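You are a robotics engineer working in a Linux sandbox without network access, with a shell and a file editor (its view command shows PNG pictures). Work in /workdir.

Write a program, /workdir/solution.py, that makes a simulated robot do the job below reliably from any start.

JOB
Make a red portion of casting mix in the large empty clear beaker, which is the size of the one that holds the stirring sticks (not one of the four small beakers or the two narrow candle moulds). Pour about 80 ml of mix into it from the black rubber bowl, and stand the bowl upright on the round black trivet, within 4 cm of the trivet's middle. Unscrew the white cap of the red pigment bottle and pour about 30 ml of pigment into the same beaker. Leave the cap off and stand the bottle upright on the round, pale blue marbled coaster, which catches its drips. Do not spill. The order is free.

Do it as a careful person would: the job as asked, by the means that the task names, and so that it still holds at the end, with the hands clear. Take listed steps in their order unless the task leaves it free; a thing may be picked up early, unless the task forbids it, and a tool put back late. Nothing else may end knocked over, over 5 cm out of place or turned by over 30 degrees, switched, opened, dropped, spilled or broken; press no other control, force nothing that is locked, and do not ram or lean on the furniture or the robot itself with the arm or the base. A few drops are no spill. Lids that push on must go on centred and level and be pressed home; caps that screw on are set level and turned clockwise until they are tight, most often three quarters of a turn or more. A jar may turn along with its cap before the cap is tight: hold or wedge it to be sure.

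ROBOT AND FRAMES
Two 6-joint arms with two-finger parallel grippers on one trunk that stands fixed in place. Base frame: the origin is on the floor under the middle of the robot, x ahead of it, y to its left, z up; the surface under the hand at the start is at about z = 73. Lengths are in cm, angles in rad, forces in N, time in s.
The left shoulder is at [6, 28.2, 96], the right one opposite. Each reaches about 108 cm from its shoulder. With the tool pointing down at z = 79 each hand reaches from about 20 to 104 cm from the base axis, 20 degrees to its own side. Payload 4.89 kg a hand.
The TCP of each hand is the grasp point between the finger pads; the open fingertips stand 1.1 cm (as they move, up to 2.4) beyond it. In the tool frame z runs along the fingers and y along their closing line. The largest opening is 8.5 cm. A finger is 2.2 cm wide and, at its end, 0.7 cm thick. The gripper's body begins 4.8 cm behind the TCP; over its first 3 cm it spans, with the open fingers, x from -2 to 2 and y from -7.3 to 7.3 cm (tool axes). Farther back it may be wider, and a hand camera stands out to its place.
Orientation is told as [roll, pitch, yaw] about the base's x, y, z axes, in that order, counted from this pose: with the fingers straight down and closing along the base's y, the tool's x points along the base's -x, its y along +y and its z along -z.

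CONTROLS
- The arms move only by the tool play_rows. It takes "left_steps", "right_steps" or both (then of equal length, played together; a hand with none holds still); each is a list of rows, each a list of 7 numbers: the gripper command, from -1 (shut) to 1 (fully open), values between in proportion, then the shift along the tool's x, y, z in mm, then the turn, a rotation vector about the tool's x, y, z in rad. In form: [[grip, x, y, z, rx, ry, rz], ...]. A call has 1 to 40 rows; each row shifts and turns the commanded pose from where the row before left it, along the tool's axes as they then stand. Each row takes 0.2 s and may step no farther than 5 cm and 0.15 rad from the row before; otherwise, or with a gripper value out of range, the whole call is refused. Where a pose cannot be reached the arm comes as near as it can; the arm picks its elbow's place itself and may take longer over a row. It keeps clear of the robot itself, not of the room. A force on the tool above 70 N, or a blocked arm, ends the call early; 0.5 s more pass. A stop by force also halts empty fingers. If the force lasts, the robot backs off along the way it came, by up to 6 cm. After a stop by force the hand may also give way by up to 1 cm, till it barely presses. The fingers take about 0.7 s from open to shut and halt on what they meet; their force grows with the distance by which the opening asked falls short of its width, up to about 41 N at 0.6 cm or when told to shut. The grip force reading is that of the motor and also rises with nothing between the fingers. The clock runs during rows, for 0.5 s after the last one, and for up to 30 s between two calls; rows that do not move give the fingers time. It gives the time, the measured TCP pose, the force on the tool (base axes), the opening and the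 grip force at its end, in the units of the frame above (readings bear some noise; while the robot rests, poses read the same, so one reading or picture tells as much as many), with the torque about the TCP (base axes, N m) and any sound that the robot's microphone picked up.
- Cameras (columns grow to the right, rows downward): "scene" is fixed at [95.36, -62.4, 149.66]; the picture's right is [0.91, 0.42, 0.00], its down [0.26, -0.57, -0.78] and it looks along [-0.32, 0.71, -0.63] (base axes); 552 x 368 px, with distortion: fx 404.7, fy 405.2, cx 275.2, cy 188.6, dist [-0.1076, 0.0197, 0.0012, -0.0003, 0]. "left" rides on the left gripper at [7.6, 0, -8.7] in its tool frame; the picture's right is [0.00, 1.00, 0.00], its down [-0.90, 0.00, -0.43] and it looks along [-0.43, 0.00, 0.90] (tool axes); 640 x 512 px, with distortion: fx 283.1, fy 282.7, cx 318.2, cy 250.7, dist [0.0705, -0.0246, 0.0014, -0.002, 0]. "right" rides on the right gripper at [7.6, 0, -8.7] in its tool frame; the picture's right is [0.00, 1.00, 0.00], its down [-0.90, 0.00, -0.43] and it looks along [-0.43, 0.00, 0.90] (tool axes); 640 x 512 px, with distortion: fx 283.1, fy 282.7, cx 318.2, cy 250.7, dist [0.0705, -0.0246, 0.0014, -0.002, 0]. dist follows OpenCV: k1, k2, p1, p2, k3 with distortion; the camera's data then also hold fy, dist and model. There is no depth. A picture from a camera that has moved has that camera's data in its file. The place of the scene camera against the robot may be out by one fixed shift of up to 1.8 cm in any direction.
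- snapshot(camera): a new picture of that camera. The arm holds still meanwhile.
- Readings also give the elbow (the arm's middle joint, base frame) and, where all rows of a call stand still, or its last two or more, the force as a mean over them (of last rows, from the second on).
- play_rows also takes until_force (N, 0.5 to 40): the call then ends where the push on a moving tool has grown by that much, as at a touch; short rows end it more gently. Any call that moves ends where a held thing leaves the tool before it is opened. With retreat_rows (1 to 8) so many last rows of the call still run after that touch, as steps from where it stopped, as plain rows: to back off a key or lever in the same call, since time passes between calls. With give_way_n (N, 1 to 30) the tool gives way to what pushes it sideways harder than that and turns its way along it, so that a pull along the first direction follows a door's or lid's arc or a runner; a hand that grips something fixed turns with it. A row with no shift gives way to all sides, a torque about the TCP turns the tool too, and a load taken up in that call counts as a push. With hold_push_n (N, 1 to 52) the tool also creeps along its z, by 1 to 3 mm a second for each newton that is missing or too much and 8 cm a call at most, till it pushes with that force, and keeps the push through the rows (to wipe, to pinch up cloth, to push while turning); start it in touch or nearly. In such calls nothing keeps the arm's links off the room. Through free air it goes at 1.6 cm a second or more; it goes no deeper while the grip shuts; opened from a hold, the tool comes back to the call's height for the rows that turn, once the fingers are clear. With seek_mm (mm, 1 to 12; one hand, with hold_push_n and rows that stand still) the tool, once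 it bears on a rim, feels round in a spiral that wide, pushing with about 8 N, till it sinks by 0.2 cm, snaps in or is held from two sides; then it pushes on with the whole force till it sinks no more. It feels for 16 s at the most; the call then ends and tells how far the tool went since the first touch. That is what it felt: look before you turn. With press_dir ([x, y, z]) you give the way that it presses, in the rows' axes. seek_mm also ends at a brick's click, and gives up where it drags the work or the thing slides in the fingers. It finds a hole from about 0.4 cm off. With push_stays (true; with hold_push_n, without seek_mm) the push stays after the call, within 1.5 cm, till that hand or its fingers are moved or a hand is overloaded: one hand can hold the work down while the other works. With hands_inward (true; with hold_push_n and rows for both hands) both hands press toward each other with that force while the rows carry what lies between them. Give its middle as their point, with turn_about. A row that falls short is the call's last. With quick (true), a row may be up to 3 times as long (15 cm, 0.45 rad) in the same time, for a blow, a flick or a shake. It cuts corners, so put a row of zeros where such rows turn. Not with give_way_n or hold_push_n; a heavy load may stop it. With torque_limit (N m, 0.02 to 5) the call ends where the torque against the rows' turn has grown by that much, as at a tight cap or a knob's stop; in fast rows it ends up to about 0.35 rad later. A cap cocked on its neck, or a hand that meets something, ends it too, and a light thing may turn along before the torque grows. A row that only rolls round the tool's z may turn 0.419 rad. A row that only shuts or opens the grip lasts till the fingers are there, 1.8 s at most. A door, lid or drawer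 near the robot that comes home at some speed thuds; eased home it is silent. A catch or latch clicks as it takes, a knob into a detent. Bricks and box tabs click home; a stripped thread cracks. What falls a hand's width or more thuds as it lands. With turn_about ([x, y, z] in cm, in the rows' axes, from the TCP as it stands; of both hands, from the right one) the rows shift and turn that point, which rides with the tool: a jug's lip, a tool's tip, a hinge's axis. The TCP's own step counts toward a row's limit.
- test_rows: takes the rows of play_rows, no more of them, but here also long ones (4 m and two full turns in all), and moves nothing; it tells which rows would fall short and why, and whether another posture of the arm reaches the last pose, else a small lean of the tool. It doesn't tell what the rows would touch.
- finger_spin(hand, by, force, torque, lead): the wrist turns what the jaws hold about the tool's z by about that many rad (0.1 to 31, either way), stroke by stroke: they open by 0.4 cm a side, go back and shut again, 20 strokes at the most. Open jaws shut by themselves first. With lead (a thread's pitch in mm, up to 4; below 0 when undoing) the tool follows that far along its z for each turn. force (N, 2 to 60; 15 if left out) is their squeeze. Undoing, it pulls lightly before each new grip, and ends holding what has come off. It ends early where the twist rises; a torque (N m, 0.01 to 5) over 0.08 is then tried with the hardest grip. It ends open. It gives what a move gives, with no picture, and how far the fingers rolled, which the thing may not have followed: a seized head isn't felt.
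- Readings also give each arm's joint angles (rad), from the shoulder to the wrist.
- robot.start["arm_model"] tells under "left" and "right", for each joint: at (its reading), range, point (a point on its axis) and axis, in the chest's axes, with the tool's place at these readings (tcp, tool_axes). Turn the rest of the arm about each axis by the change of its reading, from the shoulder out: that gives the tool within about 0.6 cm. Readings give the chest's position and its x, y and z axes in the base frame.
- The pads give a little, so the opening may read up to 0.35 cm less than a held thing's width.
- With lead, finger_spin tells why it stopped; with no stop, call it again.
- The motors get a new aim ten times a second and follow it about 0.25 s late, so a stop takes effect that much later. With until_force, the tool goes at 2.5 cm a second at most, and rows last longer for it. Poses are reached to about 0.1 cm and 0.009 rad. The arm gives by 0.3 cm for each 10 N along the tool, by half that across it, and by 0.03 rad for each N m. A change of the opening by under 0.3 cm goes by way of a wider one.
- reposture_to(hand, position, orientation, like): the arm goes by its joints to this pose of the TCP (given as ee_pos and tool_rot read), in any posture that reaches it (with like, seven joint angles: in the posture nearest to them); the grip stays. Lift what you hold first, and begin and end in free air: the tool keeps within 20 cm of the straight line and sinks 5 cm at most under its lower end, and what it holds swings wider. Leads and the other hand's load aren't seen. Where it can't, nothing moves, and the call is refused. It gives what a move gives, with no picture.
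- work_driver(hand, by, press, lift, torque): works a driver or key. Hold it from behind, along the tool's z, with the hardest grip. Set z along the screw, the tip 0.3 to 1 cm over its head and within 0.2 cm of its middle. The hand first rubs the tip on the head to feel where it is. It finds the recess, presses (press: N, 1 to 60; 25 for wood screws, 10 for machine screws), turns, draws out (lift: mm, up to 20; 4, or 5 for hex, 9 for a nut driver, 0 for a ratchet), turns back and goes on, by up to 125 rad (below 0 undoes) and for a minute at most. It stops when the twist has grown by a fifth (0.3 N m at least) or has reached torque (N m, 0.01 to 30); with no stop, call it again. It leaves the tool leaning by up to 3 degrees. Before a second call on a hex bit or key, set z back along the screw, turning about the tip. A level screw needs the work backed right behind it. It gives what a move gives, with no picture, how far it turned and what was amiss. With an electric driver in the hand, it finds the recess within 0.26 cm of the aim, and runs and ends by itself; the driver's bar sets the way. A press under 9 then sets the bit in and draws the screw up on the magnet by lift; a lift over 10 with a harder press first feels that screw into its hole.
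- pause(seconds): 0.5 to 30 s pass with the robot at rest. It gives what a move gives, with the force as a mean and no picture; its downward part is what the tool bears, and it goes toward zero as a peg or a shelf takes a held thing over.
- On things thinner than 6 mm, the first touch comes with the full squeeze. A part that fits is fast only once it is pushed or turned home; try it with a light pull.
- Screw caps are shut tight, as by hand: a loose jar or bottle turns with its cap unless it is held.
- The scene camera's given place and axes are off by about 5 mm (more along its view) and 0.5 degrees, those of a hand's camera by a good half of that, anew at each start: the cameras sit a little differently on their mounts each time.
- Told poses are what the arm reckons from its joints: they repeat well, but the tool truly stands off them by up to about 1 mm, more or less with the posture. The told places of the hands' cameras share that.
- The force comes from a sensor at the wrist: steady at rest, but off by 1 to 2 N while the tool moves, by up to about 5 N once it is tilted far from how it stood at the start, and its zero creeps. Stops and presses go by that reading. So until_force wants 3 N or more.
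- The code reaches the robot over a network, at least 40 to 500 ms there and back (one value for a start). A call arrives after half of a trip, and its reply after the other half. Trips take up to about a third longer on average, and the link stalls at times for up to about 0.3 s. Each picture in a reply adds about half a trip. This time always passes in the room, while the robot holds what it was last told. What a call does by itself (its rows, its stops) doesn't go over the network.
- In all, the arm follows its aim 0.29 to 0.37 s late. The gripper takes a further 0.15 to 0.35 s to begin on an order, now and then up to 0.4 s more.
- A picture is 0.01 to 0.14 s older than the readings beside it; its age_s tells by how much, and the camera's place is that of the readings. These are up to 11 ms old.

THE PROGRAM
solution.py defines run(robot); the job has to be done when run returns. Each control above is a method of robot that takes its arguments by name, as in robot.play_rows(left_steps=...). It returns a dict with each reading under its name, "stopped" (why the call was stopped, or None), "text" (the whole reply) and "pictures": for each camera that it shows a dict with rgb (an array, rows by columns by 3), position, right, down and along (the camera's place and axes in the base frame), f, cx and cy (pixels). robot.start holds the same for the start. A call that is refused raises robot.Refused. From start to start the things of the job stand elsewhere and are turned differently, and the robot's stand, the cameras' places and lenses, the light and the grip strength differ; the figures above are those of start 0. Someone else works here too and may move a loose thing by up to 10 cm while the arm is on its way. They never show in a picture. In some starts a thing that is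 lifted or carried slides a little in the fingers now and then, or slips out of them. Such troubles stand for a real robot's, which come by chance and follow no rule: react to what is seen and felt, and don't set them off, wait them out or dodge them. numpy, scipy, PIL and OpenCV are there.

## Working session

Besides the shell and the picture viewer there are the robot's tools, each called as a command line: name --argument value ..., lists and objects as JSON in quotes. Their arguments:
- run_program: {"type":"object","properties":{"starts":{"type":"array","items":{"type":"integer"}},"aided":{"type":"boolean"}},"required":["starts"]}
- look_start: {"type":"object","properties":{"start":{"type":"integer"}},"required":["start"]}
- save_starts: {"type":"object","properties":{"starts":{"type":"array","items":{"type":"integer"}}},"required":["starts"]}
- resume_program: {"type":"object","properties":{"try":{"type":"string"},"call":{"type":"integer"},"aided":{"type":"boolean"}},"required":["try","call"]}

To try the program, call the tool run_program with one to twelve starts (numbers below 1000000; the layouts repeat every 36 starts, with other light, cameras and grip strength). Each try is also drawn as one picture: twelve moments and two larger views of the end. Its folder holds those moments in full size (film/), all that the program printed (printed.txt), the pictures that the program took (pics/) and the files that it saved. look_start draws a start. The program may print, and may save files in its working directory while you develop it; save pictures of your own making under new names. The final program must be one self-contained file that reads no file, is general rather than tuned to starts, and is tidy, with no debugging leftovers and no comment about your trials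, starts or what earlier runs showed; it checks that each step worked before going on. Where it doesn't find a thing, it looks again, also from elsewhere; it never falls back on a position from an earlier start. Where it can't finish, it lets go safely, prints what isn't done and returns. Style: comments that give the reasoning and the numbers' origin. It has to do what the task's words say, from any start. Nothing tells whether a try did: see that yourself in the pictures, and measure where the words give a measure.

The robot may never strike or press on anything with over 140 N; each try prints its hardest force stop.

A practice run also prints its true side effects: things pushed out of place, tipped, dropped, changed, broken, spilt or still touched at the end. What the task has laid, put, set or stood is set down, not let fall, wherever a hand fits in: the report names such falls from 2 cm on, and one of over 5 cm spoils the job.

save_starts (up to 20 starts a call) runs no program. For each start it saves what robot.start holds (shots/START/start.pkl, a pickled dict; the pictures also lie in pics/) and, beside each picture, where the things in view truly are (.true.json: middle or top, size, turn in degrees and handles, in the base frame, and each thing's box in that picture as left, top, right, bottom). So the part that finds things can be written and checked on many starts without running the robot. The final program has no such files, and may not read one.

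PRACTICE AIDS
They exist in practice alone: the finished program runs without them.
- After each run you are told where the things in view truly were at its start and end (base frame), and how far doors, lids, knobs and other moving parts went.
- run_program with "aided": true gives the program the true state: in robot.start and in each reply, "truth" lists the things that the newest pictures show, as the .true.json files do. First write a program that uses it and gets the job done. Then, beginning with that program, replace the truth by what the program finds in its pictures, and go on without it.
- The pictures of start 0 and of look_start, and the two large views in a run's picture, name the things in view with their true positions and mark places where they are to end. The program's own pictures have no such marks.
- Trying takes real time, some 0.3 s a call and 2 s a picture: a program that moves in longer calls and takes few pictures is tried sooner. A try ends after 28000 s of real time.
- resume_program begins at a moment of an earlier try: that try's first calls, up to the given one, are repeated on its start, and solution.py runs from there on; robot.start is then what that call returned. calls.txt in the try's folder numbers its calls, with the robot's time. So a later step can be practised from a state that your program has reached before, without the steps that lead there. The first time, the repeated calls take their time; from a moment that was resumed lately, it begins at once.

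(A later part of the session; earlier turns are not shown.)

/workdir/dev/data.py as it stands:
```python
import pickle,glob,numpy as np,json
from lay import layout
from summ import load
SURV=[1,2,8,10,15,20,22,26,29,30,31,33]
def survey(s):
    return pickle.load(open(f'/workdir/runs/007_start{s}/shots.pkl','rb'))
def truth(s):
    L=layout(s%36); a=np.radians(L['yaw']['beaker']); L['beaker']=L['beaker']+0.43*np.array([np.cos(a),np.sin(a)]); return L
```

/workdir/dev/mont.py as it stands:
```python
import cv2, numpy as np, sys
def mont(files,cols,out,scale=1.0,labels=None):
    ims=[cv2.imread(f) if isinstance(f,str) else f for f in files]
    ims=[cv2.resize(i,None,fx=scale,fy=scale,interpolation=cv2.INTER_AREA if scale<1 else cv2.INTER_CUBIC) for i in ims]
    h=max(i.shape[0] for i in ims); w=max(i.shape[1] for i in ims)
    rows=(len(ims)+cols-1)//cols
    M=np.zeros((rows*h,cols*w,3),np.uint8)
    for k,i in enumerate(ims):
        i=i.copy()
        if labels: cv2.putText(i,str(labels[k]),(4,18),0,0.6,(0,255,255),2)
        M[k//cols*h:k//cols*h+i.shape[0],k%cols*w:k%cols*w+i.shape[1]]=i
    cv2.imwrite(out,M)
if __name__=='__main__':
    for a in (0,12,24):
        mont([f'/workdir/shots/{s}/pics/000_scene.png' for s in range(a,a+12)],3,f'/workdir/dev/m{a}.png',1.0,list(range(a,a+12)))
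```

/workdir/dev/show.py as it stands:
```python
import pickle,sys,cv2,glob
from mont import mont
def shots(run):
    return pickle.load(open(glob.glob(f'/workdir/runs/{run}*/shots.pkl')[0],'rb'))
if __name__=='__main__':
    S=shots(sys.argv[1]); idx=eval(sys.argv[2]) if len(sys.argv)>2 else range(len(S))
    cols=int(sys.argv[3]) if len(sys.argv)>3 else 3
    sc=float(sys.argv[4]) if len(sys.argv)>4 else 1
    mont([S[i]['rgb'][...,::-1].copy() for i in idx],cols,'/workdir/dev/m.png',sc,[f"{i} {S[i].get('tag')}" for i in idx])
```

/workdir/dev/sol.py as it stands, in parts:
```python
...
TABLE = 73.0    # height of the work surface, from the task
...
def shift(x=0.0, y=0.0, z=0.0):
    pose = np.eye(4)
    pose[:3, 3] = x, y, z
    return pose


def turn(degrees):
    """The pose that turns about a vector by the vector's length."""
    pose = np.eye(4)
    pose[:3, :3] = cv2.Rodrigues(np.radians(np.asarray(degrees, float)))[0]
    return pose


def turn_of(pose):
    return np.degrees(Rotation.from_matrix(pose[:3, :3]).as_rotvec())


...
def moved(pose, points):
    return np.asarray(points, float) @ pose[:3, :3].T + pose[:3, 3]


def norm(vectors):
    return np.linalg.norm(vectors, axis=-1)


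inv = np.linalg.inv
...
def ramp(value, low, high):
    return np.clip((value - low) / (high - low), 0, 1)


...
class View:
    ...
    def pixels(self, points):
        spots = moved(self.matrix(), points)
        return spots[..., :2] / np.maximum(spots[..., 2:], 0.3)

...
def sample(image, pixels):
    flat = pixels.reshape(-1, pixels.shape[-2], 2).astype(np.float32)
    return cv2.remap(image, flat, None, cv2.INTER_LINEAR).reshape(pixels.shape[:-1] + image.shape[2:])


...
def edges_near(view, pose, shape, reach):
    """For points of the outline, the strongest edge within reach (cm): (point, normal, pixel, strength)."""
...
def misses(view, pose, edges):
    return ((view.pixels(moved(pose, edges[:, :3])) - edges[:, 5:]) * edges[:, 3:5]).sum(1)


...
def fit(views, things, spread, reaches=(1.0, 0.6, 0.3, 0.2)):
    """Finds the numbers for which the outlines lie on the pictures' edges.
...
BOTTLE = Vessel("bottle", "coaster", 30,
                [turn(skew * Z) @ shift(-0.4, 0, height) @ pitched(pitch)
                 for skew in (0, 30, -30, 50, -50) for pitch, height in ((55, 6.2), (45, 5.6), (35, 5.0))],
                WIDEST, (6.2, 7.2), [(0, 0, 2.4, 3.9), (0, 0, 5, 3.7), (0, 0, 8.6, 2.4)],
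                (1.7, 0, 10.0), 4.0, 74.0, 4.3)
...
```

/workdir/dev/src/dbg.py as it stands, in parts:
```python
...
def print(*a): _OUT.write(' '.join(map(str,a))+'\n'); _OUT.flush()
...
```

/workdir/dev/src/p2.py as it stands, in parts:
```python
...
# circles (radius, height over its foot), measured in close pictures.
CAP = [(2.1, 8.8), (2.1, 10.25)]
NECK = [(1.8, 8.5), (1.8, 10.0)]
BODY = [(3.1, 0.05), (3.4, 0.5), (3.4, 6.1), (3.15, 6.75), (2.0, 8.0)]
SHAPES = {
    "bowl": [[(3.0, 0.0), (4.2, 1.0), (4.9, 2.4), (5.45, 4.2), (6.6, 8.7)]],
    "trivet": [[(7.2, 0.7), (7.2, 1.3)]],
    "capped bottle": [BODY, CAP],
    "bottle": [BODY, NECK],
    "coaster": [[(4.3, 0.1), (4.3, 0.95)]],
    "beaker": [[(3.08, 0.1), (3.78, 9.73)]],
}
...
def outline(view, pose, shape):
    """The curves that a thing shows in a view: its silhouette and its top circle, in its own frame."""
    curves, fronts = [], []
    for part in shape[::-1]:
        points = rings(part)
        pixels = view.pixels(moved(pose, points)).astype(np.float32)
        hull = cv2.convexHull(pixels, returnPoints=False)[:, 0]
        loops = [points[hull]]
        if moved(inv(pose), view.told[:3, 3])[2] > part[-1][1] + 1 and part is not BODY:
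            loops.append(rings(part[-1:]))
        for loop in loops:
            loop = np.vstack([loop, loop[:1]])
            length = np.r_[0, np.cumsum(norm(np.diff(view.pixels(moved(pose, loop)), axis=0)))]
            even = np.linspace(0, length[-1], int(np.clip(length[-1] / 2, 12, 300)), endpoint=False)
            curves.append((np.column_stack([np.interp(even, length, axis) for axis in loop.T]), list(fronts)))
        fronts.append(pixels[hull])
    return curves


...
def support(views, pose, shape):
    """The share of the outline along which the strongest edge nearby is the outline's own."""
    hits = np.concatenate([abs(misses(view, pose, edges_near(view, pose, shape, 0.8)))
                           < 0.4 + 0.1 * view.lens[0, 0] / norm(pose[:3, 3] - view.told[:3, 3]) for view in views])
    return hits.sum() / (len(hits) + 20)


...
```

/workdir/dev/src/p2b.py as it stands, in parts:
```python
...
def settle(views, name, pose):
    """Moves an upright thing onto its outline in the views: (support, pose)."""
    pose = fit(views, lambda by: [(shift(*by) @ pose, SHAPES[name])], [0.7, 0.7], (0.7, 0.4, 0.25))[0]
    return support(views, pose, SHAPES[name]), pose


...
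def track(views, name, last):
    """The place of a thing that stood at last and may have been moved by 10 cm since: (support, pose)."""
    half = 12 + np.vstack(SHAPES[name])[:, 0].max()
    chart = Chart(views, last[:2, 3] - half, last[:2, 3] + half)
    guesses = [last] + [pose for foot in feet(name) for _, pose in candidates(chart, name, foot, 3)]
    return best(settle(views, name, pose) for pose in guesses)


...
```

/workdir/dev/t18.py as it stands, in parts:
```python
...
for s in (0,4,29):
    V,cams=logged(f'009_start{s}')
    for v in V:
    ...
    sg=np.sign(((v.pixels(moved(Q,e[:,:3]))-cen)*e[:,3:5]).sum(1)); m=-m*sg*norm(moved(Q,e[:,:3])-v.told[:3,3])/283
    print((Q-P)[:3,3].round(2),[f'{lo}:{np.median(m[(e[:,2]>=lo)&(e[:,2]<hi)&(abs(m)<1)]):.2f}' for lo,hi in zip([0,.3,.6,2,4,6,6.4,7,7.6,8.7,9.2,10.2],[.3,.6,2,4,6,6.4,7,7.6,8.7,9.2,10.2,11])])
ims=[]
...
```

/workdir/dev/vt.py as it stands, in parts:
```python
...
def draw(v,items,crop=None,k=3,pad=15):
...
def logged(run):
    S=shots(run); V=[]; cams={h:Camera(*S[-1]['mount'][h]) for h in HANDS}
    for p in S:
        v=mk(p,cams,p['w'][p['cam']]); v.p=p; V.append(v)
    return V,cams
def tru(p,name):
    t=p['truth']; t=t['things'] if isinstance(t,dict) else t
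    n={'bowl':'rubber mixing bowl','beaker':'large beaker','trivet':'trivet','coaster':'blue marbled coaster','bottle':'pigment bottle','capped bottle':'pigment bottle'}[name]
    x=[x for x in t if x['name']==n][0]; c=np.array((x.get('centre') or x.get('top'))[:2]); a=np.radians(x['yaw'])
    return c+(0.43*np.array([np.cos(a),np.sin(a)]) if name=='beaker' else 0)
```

View /workdir/dev/m.png

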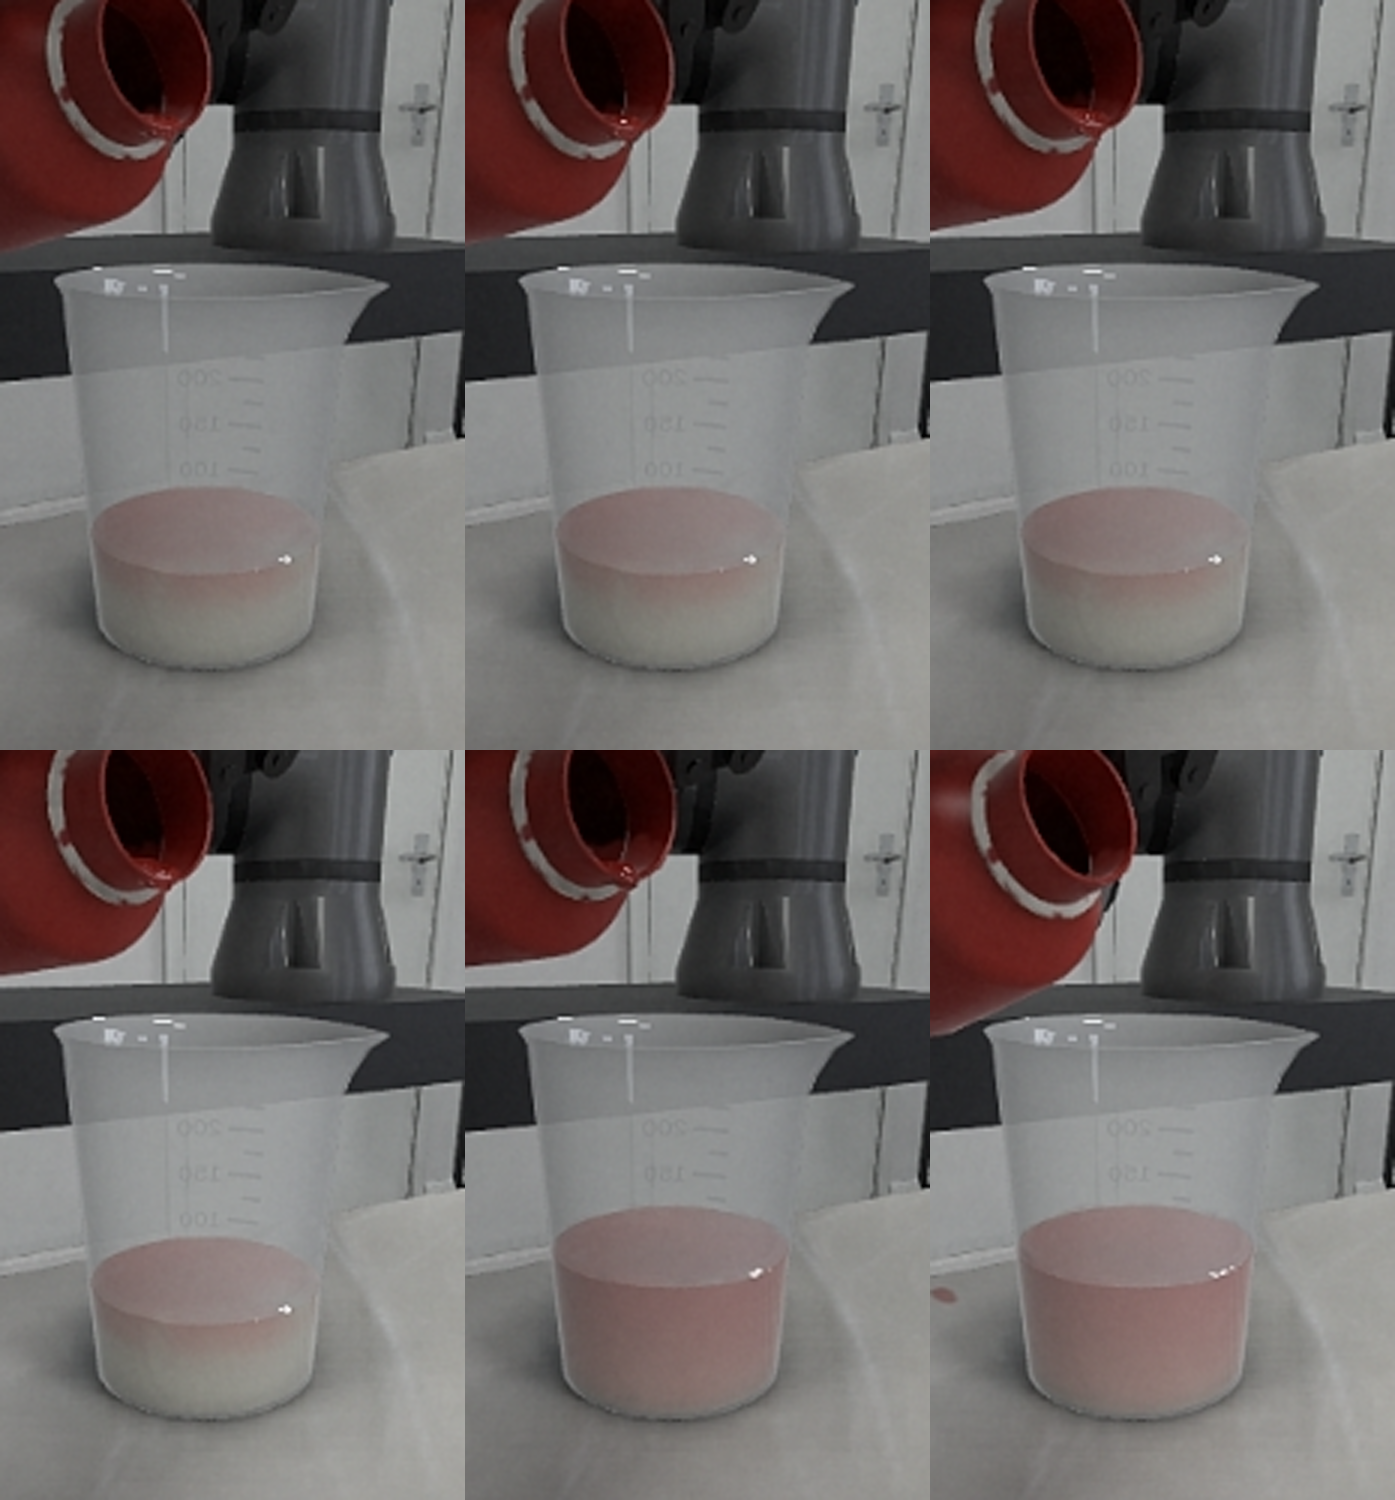

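```bash
cd /workdir/dev; cat > t21.py <<'E'
from vt import *
ims=[]; sh=[[(3.0,0.05),(3.12,0.3),(3.75,9.73)]]
for s,idx in ((0,(14,22,33,41)),(29,(14,22)),(4,(14,22))):
    V,cams=logged(f'009_start{s}')
    for i in idx:
        v=V[i]; P=shift(*tru(v.p,'beaker'),TABLE)
        Q=fit([v],lambda x:[(shift(*x)@P,sh)],[.1,.1,.2],(.5,.3,.2,.15))[0]
        e=edges_near(v,Q,sh,.4); m=misses(v,Q,e); cen=v.pixels(moved(Q,[0,0,5]))
        sg=np.sign(((v.pixels(moved(Q,e[:,:3]))-cen)*e[:,3:5]).sum(1)); m=-m*sg*norm(moved(Q,e[:,:3])-v.told[:3,3])/283
        print(s,i,(Q-P)[:3,3].round(2),[f'{lo}:{np.median(m[(e[:,2]>=lo)&(e[:,2]<hi)&(abs(m)<1)]):.2f}' for lo,hi in zip([0,.4,2,4,6,8],[.4,2,4,6,8,9.3])])
        d=v.told[:2,3]-Q[:2,3]; a=np.arctan2(d[1],d[0])+np.radians(np.linspace(-75,75,200)); h=np.arange(10.5,-.5,-.02)[:,None]; r=3.08+.055*h
        G=np.stack([r*np.cos(a),r*np.sin(a),h+0*a],-1); im=sample(v.rgb,v.pixels(moved(Q,G)))
        lo,hi=np.percentile(im,[1,97]); im=(ramp(im,lo,hi)*255).astype(np.uint8)[...,::-1].copy()
        for k in range(11): cv2.line(im,(0,int((10.5-k)*50)),(12,int((10.5-k)*50)),(0,255,0)); cv2.putText(im,str(k),(13,int((10.5-k)*50)+4),0,.4,(0,255,0))
        ims.append(im)
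        if i==14 and s!=4:
            g=sample(v.log,v.pixels(moved(Q,G))).mean(-1); best_=None
            for c in range(20,90):
                pr=g[:,c:c+8].mean(1); pr=ndimage.gaussian_filter1d(pr,12)-ndimage.gaussian_filter1d(pr,2)
                k=[j for j in range(100,480) if pr[j]==pr[j-18:j+18].max()]
                sc=np.sort(pr[k])[::-1][:9].min() if len(k)>=9 else 0
                if best_ is None or sc>best_[0]: best_=(sc,c,h[k,0].round(2))
            print(best_)
mont(ims,8,'m.png')
E
python3 t21.py 2>/dev/null
```

```text
0 14 [ 0.04 -0.01 -0.12] ['0:-0.05', '0.4:-0.03', '2:-0.06', '4:-0.08', '6:-0.08', '8:-0.07']
(np.float32(0.117881775), 44, array([8.48, 7.68, 7.02, 6.32, 5.62, 4.88, 4.14, 3.38, 2.6 , 1.8 , 1.08]))
0 22 [ 0.04 -0.06 -0.12] ['0:0.01', '0.4:-0.07', '2:-0.11', '4:-0.02', '6:-0.08', '8:-0.08']
0 33 [-0.07 -0.03  0.06] ['0:-0.02', '0.4:0.05', '2:-0.06', '4:-0.07', '6:-0.07', '8:0.01']
0 41 [-0.05 -0.03  0.07] ['0:-0.02', '0.4:0.00', '2:-0.10', '4:-0.06', '6:-0.06', '8:0.01']
29 14 [-0.01 -0.03 -0.07] ['0:0.02', '0.4:0.06', '2:-0.00', '4:-0.01', '6:-0.07', '8:-0.08']
(np.float32(0.08618927), 22, array([8.4 , 7.6 , 6.9 , 6.18, 5.48, 4.74, 3.98, 3.2 , 2.42, 1.58]))
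29 22 [-0.03 -0.07 -0.08] ['0:0.06', '0.4:0.07', '2:0.01', '4:-0.01', '6:-0.06', '8:-0.07']
4 14 [ 0.05 -0.01 -0.04] ['0:0.02', '0.4:0.01', '2:-0.02', '4:-0.03', '6:-0.05', '8:-0.06']
4 22 [ 0.03  0.03 -0.03] ['0:0.00', '0.4:-0.11', '2:-0.06', '4:-0.16', '6:-0.03', '8:-0.09']
```

View /workdir/dev/m.png

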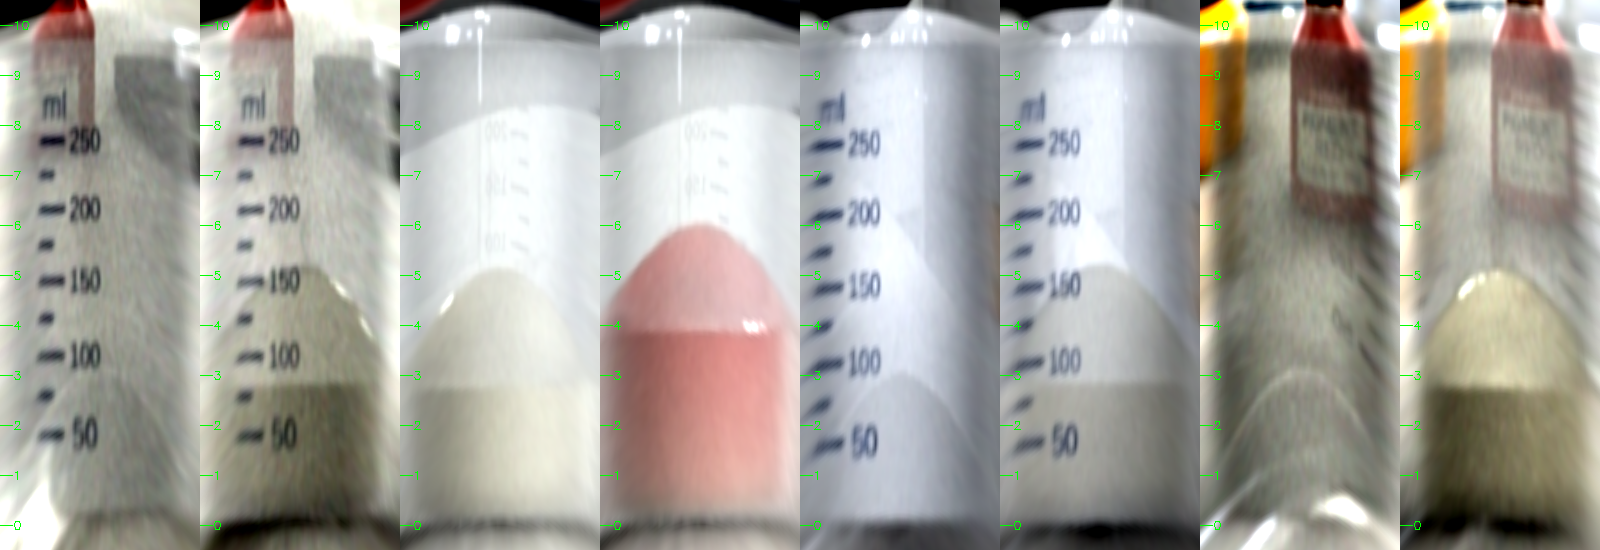

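```bash
cd /workdir/dev; python3 - <<'E'
s=open('src/p2.py').read()
s=s.replace('"beaker": [[(3.08, 0.1), (3.78, 9.73)]],','"beaker": [[(3.0, 0.05), (3.13, 0.3), (3.64, 9.6)], [(3.77, 9.72)]],')
s=s.replace("if moved(inv(pose), view.told[:3, 3])[2] > part[-1][1] + 1 and part is not BODY:","if not fronts and len(part) > 1 and moved(inv(pose), view.told[:3, 3])[2] > part[-1][1] + 4:")
s=s.replace("CAP = [(2.1, 8.8), (2.1, 10.25)]","CAP = [(2.12, 8.75), (2.12, 10.28)]")
s=s.replace("BODY = [(3.1, 0.05), (3.4, 0.5), (3.4, 6.1), (3.15, 6.75), (2.0, 8.0)]","BODY = [(3.1, 0.0), (3.35, 0.4), (3.4, 6.2), (3.2, 6.8), (2.0, 8.0)]")
open('src/p2.py','w').write(s)
s=open('src/p2b.py').read()
s=s.replace('''    pose = fit(views, lambda by: [(shift(*by) @ pose, SHAPES[name])], [0.7, 0.7], (0.7, 0.4, 0.25))[0]
    return support(views, pose, SHAPES[name]), pose
''','''    # Some play in height takes up what error is left in the camera's place; a low view would turn it into distance.
    fitted = fit(views, lambda by: [(shift(*by) @ pose, SHAPES[name])], [0.7, 0.7, 0.1], (0.7, 0.4, 0.25))[0]
    return support(views, fitted, SHAPES[name]), shift(*fitted[:2, 3], pose[2, 3])
''')
s+='''

# The heights of the beaker's printed marks, and the ml that they stand for.
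MARKS = ([0.1, 1.75, 3.33, 4.83, 6.27], [0, 50, 100, 150, 200])


def read_level(view, place):
    """The ml in the beaker, seen from the side; None if no level stands out."""
    pose = fit([view], lambda by: [(shift(*by) @ place, SHAPES["beaker"])], [0.15, 0.15, 0.2], (0.5, 0.3, 0.15))[0]
    toward = view.told[:2, 3] - pose[:2, 3]
    heights = np.arange(-0.2, 7, 0.02)[:, None]
    radii = 3.0 + 0.055 * heights
    score = 1
    # The surface shows as two arcs, on the near wall and on the far one; marks and glints match one at the most.
    for side in (0, np.pi):
        angles = np.arctan2(toward[1], toward[0]) + side + np.linspace(-1, 1, 80)
        wall = np.dstack(np.broadcast_arrays(radii * np.cos(angles), radii * np.sin(angles), heights))
        colours = sample(view.log, view.pixels(moved(pose, wall))) @ np.array([[1, 1, 1], [1, 1, -2], [1, -1, 0]]).T
        step = np.median(ndimage.gaussian_filter(colours, (4, 3, 0), (1, 0, 0)), axis=1)
        score = score * norm(step / (np.median(abs(step), axis=0) + 5e-5))
    peak = score.argmax()
    ratio = score[peak] / score[abs(heights[:, 0] - heights[peak]) > 0.4].max()
    return float(np.interp(heights[peak, 0], *MARKS)), ratio, score[peak]
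'''
open('src/p2b.py','w').write(s)
E
cat > t22.py <<'E'
from vt import *
for r in sys.argv[1:]:
    V,cams=logged(r); txt=''
    for i,v in enumerate(V):
        if v.p['tag'].endswith('serve/pour') and v.p['cam'] not in v.p['held']:
            txt+=' %d:%.0f(%.1f,%d)'%(i,*read_level(v,v.p['places']['beaker']))
    print(r,txt)
    for i,v in enumerate(V):
        t=v.p['tag']
        if t.endswith('relocate'):
            n={'uncap':'capped bottle','pour':'beaker'}.get(t.split('/')[0])
            if n:
                sh,P=track([v],n,shift(*tru(v.p,n)+[4,3],TABLE)); print('  ',i,n,round(sh,2),(P[:2,3]-tru(v.p,n)).round(2))
        for h,(n,g) in v.p['held'].items():
          if n=='bottle':
            tool=v.p['TL'] if h=='left' else v.p['TR']; g=BOTTLE.grasps[1]
            if v.p['cam']==h:
              for vs in ([v],)+(([v,V[i-1]],) if t=='serve/pour' else ()):
                Q=fit(vs,lambda by: [(tool @ shift(*by[:3]) @ turn(by[3:]) @ inv(g), SHAPES[n])],[0.5, 0.15, 0.5, 3, 5, 3], (1.0, 0.6, 0.3, 0.15))[0]
                D=inv(tool)@Q@g; print('  inhand',i,len(vs),D[:3,3].round(2),turn_of(D).round(1),round(support(vs,Q,SHAPES[n]),2))
                if i==30: cv2.imwrite('m.png',np.hstack([draw(v,[(Q,SHAPES[n])],600)]))
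E
python3 t22.py 009_start0 009_start4 009_start29
```

```text
009_start0  14:4(1.8,35) 16:2(2.1,48) 17:26(2.5,94) 18:42(5.1,105) 19:64(2.2,88) 20:74(2.3,90) 22:81(2.8,118) 33:81(1.7,456) 35:83(3.3,1226) 36:83(3.1,1490) 37:83(3.3,1282) 38:83(3.1,1483) 39:116(24.9,1451) 41:117(25.7,1408)
   12 beaker 0.62 [0.03 0.05]
   13 beaker 0.63 [ 0.25 -0.06]
   26 capped bottle 0.42 [-0.24 -0.62]
  inhand 30 1 [ 0.19 -0.02 -0.44] [-0.5 -5.9  0.4] 0.55
   31 beaker 0.77 [-0.01 -0.15]
   32 beaker 0.61 [-0.11 -0.06]
  inhand 34 1 [ 0.05  0.04 -0.22] [ 0.3  0.7 -0.7] 0.6
  inhand 34 2 [ 0.08 -0.05 -0.16] [-0.2 -0.6  0.9] 0.55
  inhand 40 1 [ 0.15  0.03 -0.24] [ 0.4 -1.3 -0.8] 0.56
  inhand 40 2 [ 0.12 -0.04 -0.17] [-0.1 -0.7  0.5] 0.52
  inhand 42 1 [-0.01  0.07 -0.23] [-0.3 -0.9 -0.8] 0.68
  inhand 43 1 [ 0.01  0.04 -0.24] [-0.4 -1.3 -0.3] 0.64
009_start4  14:0(1.9,33) 16:7(1.5,21) 17:22(11.1,309) 18:43(9.2,208) 19:56(6.7,158) 20:72(2.7,125) 22:79(10.1,406)
   12 beaker 0.6 [-0.01 -0.13]
   13 beaker 0.67 [ 0.07 -0.02]
   26 capped bottle 0.3 [-1.62  1.02]
   27 capped bottle 0.34 [-1.3   0.67]
009_start29  14:0(60.4,417) 16:2(11.3,326) 17:25(2.9,178) 18:50(3.6,251) 19:65(2.4,232) 20:79(3.8,364) 22:0(1.3,418)
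   12 beaker 0.75 [-0.12 -0.27]
   13 beaker 0.76 [-0.03 -0.1 ]
   26 capped bottle 0.53 [-0.36 -1.05]
```

```bash
cd /workdir; ls; ls dev dev/src; cat dev/build.sh; wc -l dev/src/*; cat dev/src/p1.py dev/src/p2.py
```

```text
dev
pics
runs
shots
solution.py
start0
dev:
base0.py
build.sh
cal.pkl
cam.py
data.py
exp
lay.py
m.png
m0.png
m12.png
m2.png
m24.png
mont.py
pt.py
s2.py
show.py
sol.py
src
summ.py
t1.py
t10.py
t11.py
t12.py
t13.py
t14.py
t15.py
t16.py
t17.py
t18.py
t19.py
t2.py
t20.py
t21.py
t22.py
t3.py
t4.py
t5.py
t6.py
t7.py
t8.py
t9.py
v1.py
vt.py

dev/src:
dbg.py
p1.py
p2.py
p2b.py
p3.py
p4.py
#!/bin/sh
cd /workdir/dev/src; cat p1.py p2.py p2b.py p3.py p4.py > ../sol.py
if [ "$1" = final ]; then cp ../sol.py /workdir/solution.py; else cat ../sol.py dbg.py > /workdir/solution.py; fi
python3 -c "import sys; sys.dont_write_bytecode=True; sys.path.insert(0,'/workdir'); import solution"
   55 dev/src/dbg.py
   63 dev/src/p1.py
  231 dev/src/p2.py
   87 dev/src/p2b.py
  282 dev/src/p3.py
  356 dev/src/p4.py
 1074 total
import itertools
from dataclasses import dataclass

import cv2
import numpy as np
from scipy import ndimage
from scipy.spatial.distance import cdist
from scipy.spatial.transform import Rotation

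HANDS = ("left", "right")
OTHER = {"left": "right", "right": "left"}
SIDE = {"left": 1, "right": -1}
TABLE = 73.0    # height of the work surface, from the task
WIDEST = 8.5    # largest opening of the jaws


class Failed(Exception):
    """A step could not be done; the message says why."""


# ---------------------------------------------------------------- geometry

X, Y, Z = np.eye(3)
FINGERS_DOWN = np.diag([-1.0, 1, -1, 1])


def shift(x=0.0, y=0.0, z=0.0):
    pose = np.eye(4)
    pose[:3, 3] = x, y, z
    return pose


def turn(degrees):
    """The pose that turns about a vector by the vector's length."""
    pose = np.eye(4)
    pose[:3, :3] = cv2.Rodrigues(np.radians(np.asarray(degrees, float)))[0]
    return pose


def turn_of(pose):
    return np.degrees(Rotation.from_matrix(pose[:3, :3]).as_rotvec())


def pitched(degrees):
    """The tool pointing along x and so far below level, its camera under it."""
    return turn((degrees - 90) * Y) @ FINGERS_DOWN


def moved(pose, points):
    return np.asarray(points, float) @ pose[:3, :3].T + pose[:3, 3]


def norm(vectors):
    return np.linalg.norm(vectors, axis=-1)


inv = np.linalg.inv


def rings(profile, count=72):
    """Points on the circles (radius, height) about the z axis."""
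    angle = np.linspace(0, 2 * np.pi, count, endpoint=False)
    return np.vstack([np.c_[r * np.cos(angle), r * np.sin(angle), np.full(count, h)] for r, h in profile])


# -------------------------------------------------------------- the things

# Every thing is round, so its shape is one or more convex parts, each a list of
# circles (radius, height over its foot), measured in close pictures.
CAP = [(2.12, 8.75), (2.12, 10.28)]
NECK = [(1.8, 8.5), (1.8, 10.0)]
BODY = [(3.1, 0.0), (3.35, 0.4), (3.4, 6.2), (3.2, 6.8), (2.0, 8.0)]
SHAPES = {
    "bowl": [[(3.0, 0.0), (4.2, 1.0), (4.9, 2.4), (5.45, 4.2), (6.6, 8.7)]],
    "trivet": [[(7.2, 0.7), (7.2, 1.3)]],
    "capped bottle": [BODY, CAP],
    "bottle": [BODY, NECK],
    "coaster": [[(4.3, 0.1), (4.3, 0.95)]],
    "beaker": [[(3.0, 0.05), (3.13, 0.3), (3.64, 9.6)], [(3.77, 9.72)]],
}


# ------------------------------------------------------------------ seeing

def ramp(value, low, high):
    return np.clip((value - low) / (high - low), 0, 1)


def finger_parts(width):
    """Corners of the gripper's parts that its own camera sees (tool frame)."""
    y, tip = width / 2, 2.4 - 1.3 * (width / WIDEST) ** 3
    pad = [(1.1, y, tip), (1.1, y + 0.8, tip), (1.1, y, tip - 3.9), (1.1, y + 1.6, tip - 3.9)]
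    links = [(1.4, y, tip - 3.9), (1.4, y + 2.6, tip - 4.1), (1.9, 0.6, -7.5), (1.4, 7.3, -7.2)]
    palm = [(1.4, 0, -4.8), (1.4, 1.9, -4.8), (3.7, 0, -7.5), (3.7, 3.7, -7.5)]
    return [np.array([(a * x, side * y, z) for x, y, z in part for a in (1, -1)])
            for part in (pad, links, palm) for side in (1, -1)]


class View:
    """A hand camera's picture without its distortion, and what is hidden in it."""

    def __init__(self, picture, camera):
        self.camera = camera
        self.lens = np.array([[picture["f"], 0, picture["cx"]],
                              [0, picture.get("fy", picture["f"]), picture["cy"]], [0, 0, 1]])
        self.told = np.eye(4)
        self.told[:3] = np.column_stack([picture[key] for key in ("right", "down", "along", "position")])
        rgb = np.asarray(picture["rgb"], np.uint8)
        distortion = np.array(picture.get("dist", [0] * 5), float)
        self.rgb = cv2.GaussianBlur(cv2.undistort(rgb.astype(np.float32), self.lens, distortion), (0, 0), 0.7)
        frame = cv2.undistort(np.ones(rgb.shape[:2], np.uint8), self.lens, distortion)
        self.shown = cv2.erode(frame, np.ones((7, 7)), borderValue=0)
        # On a log scale an edge is as strong in the shade as in the light.
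        self.log = np.log(self.rgb + 20)
        self.tints = {}

    def matrix(self):
        return self.lens @ inv(self.told @ self.camera.mount)[:3]

    def pixels(self, points):
        spots = moved(self.matrix(), points)
        return spots[..., :2] / np.maximum(spots[..., 2:], 0.3)

    def hide(self, points, margin=10):
        """Marks what lies behind a convex body as unseen."""
        if moved(self.matrix(), points)[:, 2].max() > 1:
            hull = cv2.convexHull(self.pixels(points).astype(np.int32))
            cv2.fillConvexPoly(self.shown, hull, 0)
            cv2.polylines(self.shown, [hull], True, 0, 2 * margin)

    def tint(self, name):
        """How well each pixel has this look, from 0 to 1, judged against the table's colour."""
        if not self.tints:
            red, green, blue = cv2.split(self.rgb / self.camera.grey)
            top, low = np.maximum.reduce([red, green, blue]), np.minimum.reduce([red, green, blue])
            colour = (top - low) / (top + 0.1)
            pale = ramp(top, 0.4, 0.6) * ramp(colour, 0.45, 0.3)
            # Marbling is pale blue and pale yellow side by side.
            hue = (blue - red) / (top + 0.1) * cv2.erode(pale, np.ones((3, 3)))
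            mottle = np.abs(hue - cv2.GaussianBlur(hue, (0, 0), 4))
            self.tints = {
                "dark": ramp(top, 0.7, 0.45) * ramp(colour, 0.45, 0.3),
                "pale": pale,
                "strong": 1 - pale,
                "green": ramp((green - red) / (top + 0.1), 0.15, 0.3),
                "red": ramp((red - green) / (top + 0.1), 0.3, 0.45) * ramp((green - blue) / (top + 0.1), 0.3, 0.15),
                "marbled": ramp(cv2.blur(mottle, (7, 7)), 0.012, 0.04) * pale,
            }
        return self.tints[name]


def sample(image, pixels):
    flat = pixels.reshape(-1, pixels.shape[-2], 2).astype(np.float32)
    return cv2.remap(image, flat, None, cv2.INTER_LINEAR).reshape(pixels.shape[:-1] + image.shape[2:])


@dataclass
class Camera:
    """What is learnt of a hand camera: how it sits off its told place, and the table's colour in it."""
    mount: np.ndarray
    grey: np.ndarray = None


class Chart:
    """Several views laid over a level grid. Only what truly is at a height coincides there."""

    def __init__(self, views, low, high, step=0.25):
        self.views, self.low, self.step = views, np.array(low, float), step
        self.size = tuple(((np.array(high) - low) / step).astype(int))
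        self.places = self.low + step * np.moveaxis(np.indices(self.size), 0, -1)

    def lay(self, view, image, z):
        cells = np.array([[0, self.step, self.low[0]], [self.step, 0, self.low[1]], [0, 0, z], [0, 0, 1]])
        return cv2.warpPerspective(image, view.matrix() @ cells, self.size[::-1],
                                   flags=cv2.INTER_LINEAR | cv2.WARP_INVERSE_MAP)

    def shown(self, view, z):
        depth = view.matrix()[2]
        ahead = depth[0] * self.places[:, :1, 0] + depth[2] * z + depth[3] > 3 - depth[1] * self.places[:1, :, 1]
        return self.lay(view, view.shown, z) * ahead

    def cue(self, look, radius, z):
        """For each place, how much of the circle round it has this look, or is an edge."""
        span = np.arange(-int(radius / self.step) - 3, int(radius / self.step) + 4) * self.step
        offset = span[:, None] + 1j * span
        circle = np.exp(-0.5 * ((abs(offset) - radius) / (0.7 * self.step)) ** 2)
        circle /= circle.sum()
        kernels = [circle * wave(2 * np.angle(offset)) for wave in (np.cos, np.sin)] if look == "edge" else [circle]
        totals, count = np.zeros((len(kernels), *self.size), np.float32), np.zeros(self.size, np.float32)
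        for view in self.views:
            if look == "edge":
                # Doubling the angle drops an edge's sign and dividing drops its strength, down to that of
                # the grain: so a clear rim counts like a black one.
                flat = self.lay(view, view.log, z)
                dx, dy = (cv2.Sobel(flat, -1, *order, scale=1 / (8 * self.step)) for order in ((0, 1), (1, 0)))
                xx, yy, xy = (cv2.transform(a * b, np.ones((1, 3))) for a, b in ((dx, dx), (dy, dy), (dx, dy)))
                values = np.array([xx - yy, 2 * xy]) / (xx + yy + 0.001)
            else:
                values = self.lay(view, view.tint(look), z)
            shown = self.shown(view, z)
            totals += values * shown
            count += shown
        # The extra count keeps a chance match in a single view's corner from winning.
        doubt = 0.1 + 0.12 * len(self.views) * (look == "edge")
        return (sum(cv2.filter2D(total, -1, kernel) for total, kernel in zip(totals, kernels))
                / (cv2.filter2D(count, -1, circle) + doubt))

    def peaks(self, score, least, count=1):
        score, found = score.copy(), []
        while len(found) < count and score.max() > least:
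            found.append((score.max(), self.places[np.unravel_index(score.argmax(), self.size)]))
            score[norm(self.places - found[-1][1]) < 5] = 0
        return found


def outline(view, pose, shape):
    """The curves that a thing shows in a view: its silhouette and its top circle, in its own frame."""
    curves, fronts = [], []
    for part in shape[::-1]:
        points = rings(part)
        pixels = view.pixels(moved(pose, points)).astype(np.float32)
        hull = cv2.convexHull(pixels, returnPoints=False)[:, 0]
        loops = [points[hull]]
        if not fronts and len(part) > 1 and moved(inv(pose), view.told[:3, 3])[2] > part[-1][1] + 4:
            loops.append(rings(part[-1:]))
        for loop in loops:
            loop = np.vstack([loop, loop[:1]])
            length = np.r_[0, np.cumsum(norm(np.diff(view.pixels(moved(pose, loop)), axis=0)))]
            even = np.linspace(0, length[-1], int(np.clip(length[-1] / 2, 12, 300)), endpoint=False)
            curves.append((np.column_stack([np.interp(even, length, axis) for axis in loop.T]), list(fronts)))
        fronts.append(pixels[hull])
    return curves


def edges_near(view, pose, shape, reach):
    """For points of the outline, the strongest edge within reach (cm): (point, normal, pixel, strength)."""
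    found = []
    for points, fronts in outline(view, pose, shape):
        pixels = view.pixels(moved(pose, points))
        tangent = np.roll(pixels, -1, 0) - np.roll(pixels, 1, 0)
        normal = tangent[:, ::-1] * [1, -1] / (norm(tangent)[:, None] + 1e-9)
        span = int(np.clip(reach * view.lens[0, 0] / norm(moved(pose, points) - view.told[:3, 3]).mean(), 2, 40)) + 1
        steps = np.arange(-span - 1, span + 2)
        across = pixels[:, None] + steps[:, None] * normal[:, None]
        usable = sample(view.shown, across)[:, span - 2:span + 5].all(1)
        for front in fronts:
            usable &= [cv2.pointPolygonTest(front, tuple(pixel), True) < -2 for pixel in pixels]
        values = sample(view.log, across)
        # Averaging along the curve lifts a faint rim out of the grain and wipes out edges that cross it.
        slope = ndimage.uniform_filter1d(values[:, 2:] - values[:, :-2], 7, axis=0, mode="wrap")
        strength = norm(slope) * sample(view.shown, across)[:, 1:-1]
        best = 1 + (strength * np.exp(-(steps[1:-1] / span) ** 2))[:, 1:-1].argmax(1)
        before, at, after = (strength[np.arange(len(best)), best + k] for k in (-1, 0, 1))
        offset = best - span + 0.5 * (before - after) / (before - 2 * at + after - 1e-9)
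        offset[(at <= before) | (at <= after) | (at < 0.012)] = 1000   # no edge: too far off to count
        found.append(np.c_[points, normal, pixels + offset[:, None] * normal][usable])
    return np.vstack(found)


def misses(view, pose, edges):
    return ((view.pixels(moved(pose, edges[:, :3])) - edges[:, 5:]) * edges[:, 3:5]).sum(1)


def support(views, pose, shape):
    """The share of the outline along which the strongest edge nearby is the outline's own."""
    hits = np.concatenate([abs(misses(view, pose, edges_near(view, pose, shape, 0.8)))
                           < 0.4 + 0.1 * view.lens[0, 0] / norm(pose[:3, 3] - view.told[:3, 3]) for view in views])
    return hits.sum() / (len(hits) + 20)


def fit(views, things, spread, reaches=(1.0, 0.6, 0.3, 0.2)):
    """Finds the numbers for which the outlines lie on the pictures' edges.

    things(numbers) gives (pose, shape) pairs; spread is how far from 0 each number is expected.
    """
    spread = np.array(spread, float)
    scaled = np.zeros(len(spread))

    def all_misses(scaled):
        poses = [pose for pose, _ in things(scaled * spread)]
        return np.concatenate([misses(view, poses[k], edges) for view, k, edges in matches])

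    for reach in reaches:
        matches = [(view, k, edges_near(view, pose, shape, reach))
                   for k, (pose, shape) in enumerate(things(scaled * spread)) for view in views]
        miss = all_misses(scaled)
        slopes = np.column_stack([all_misses(scaled + nudge) - miss for nudge in 0.01 * np.eye(len(spread))]) / 0.01
        change = np.zeros(len(spread))
        for _ in range(8):
            # Cauchy weights shed edges of other things; about ten neighbours err alike, hence 0.1.
            weighted = slopes.T * 0.1 / (1 + ((miss + slopes @ change) / (0.4 + 3 * reach)) ** 2)
            change = -np.linalg.solve(weighted @ slopes + np.eye(len(spread)), weighted @ miss + scaled)
        scaled += change
    return [pose for pose, _ in things(scaled * spread)]
```

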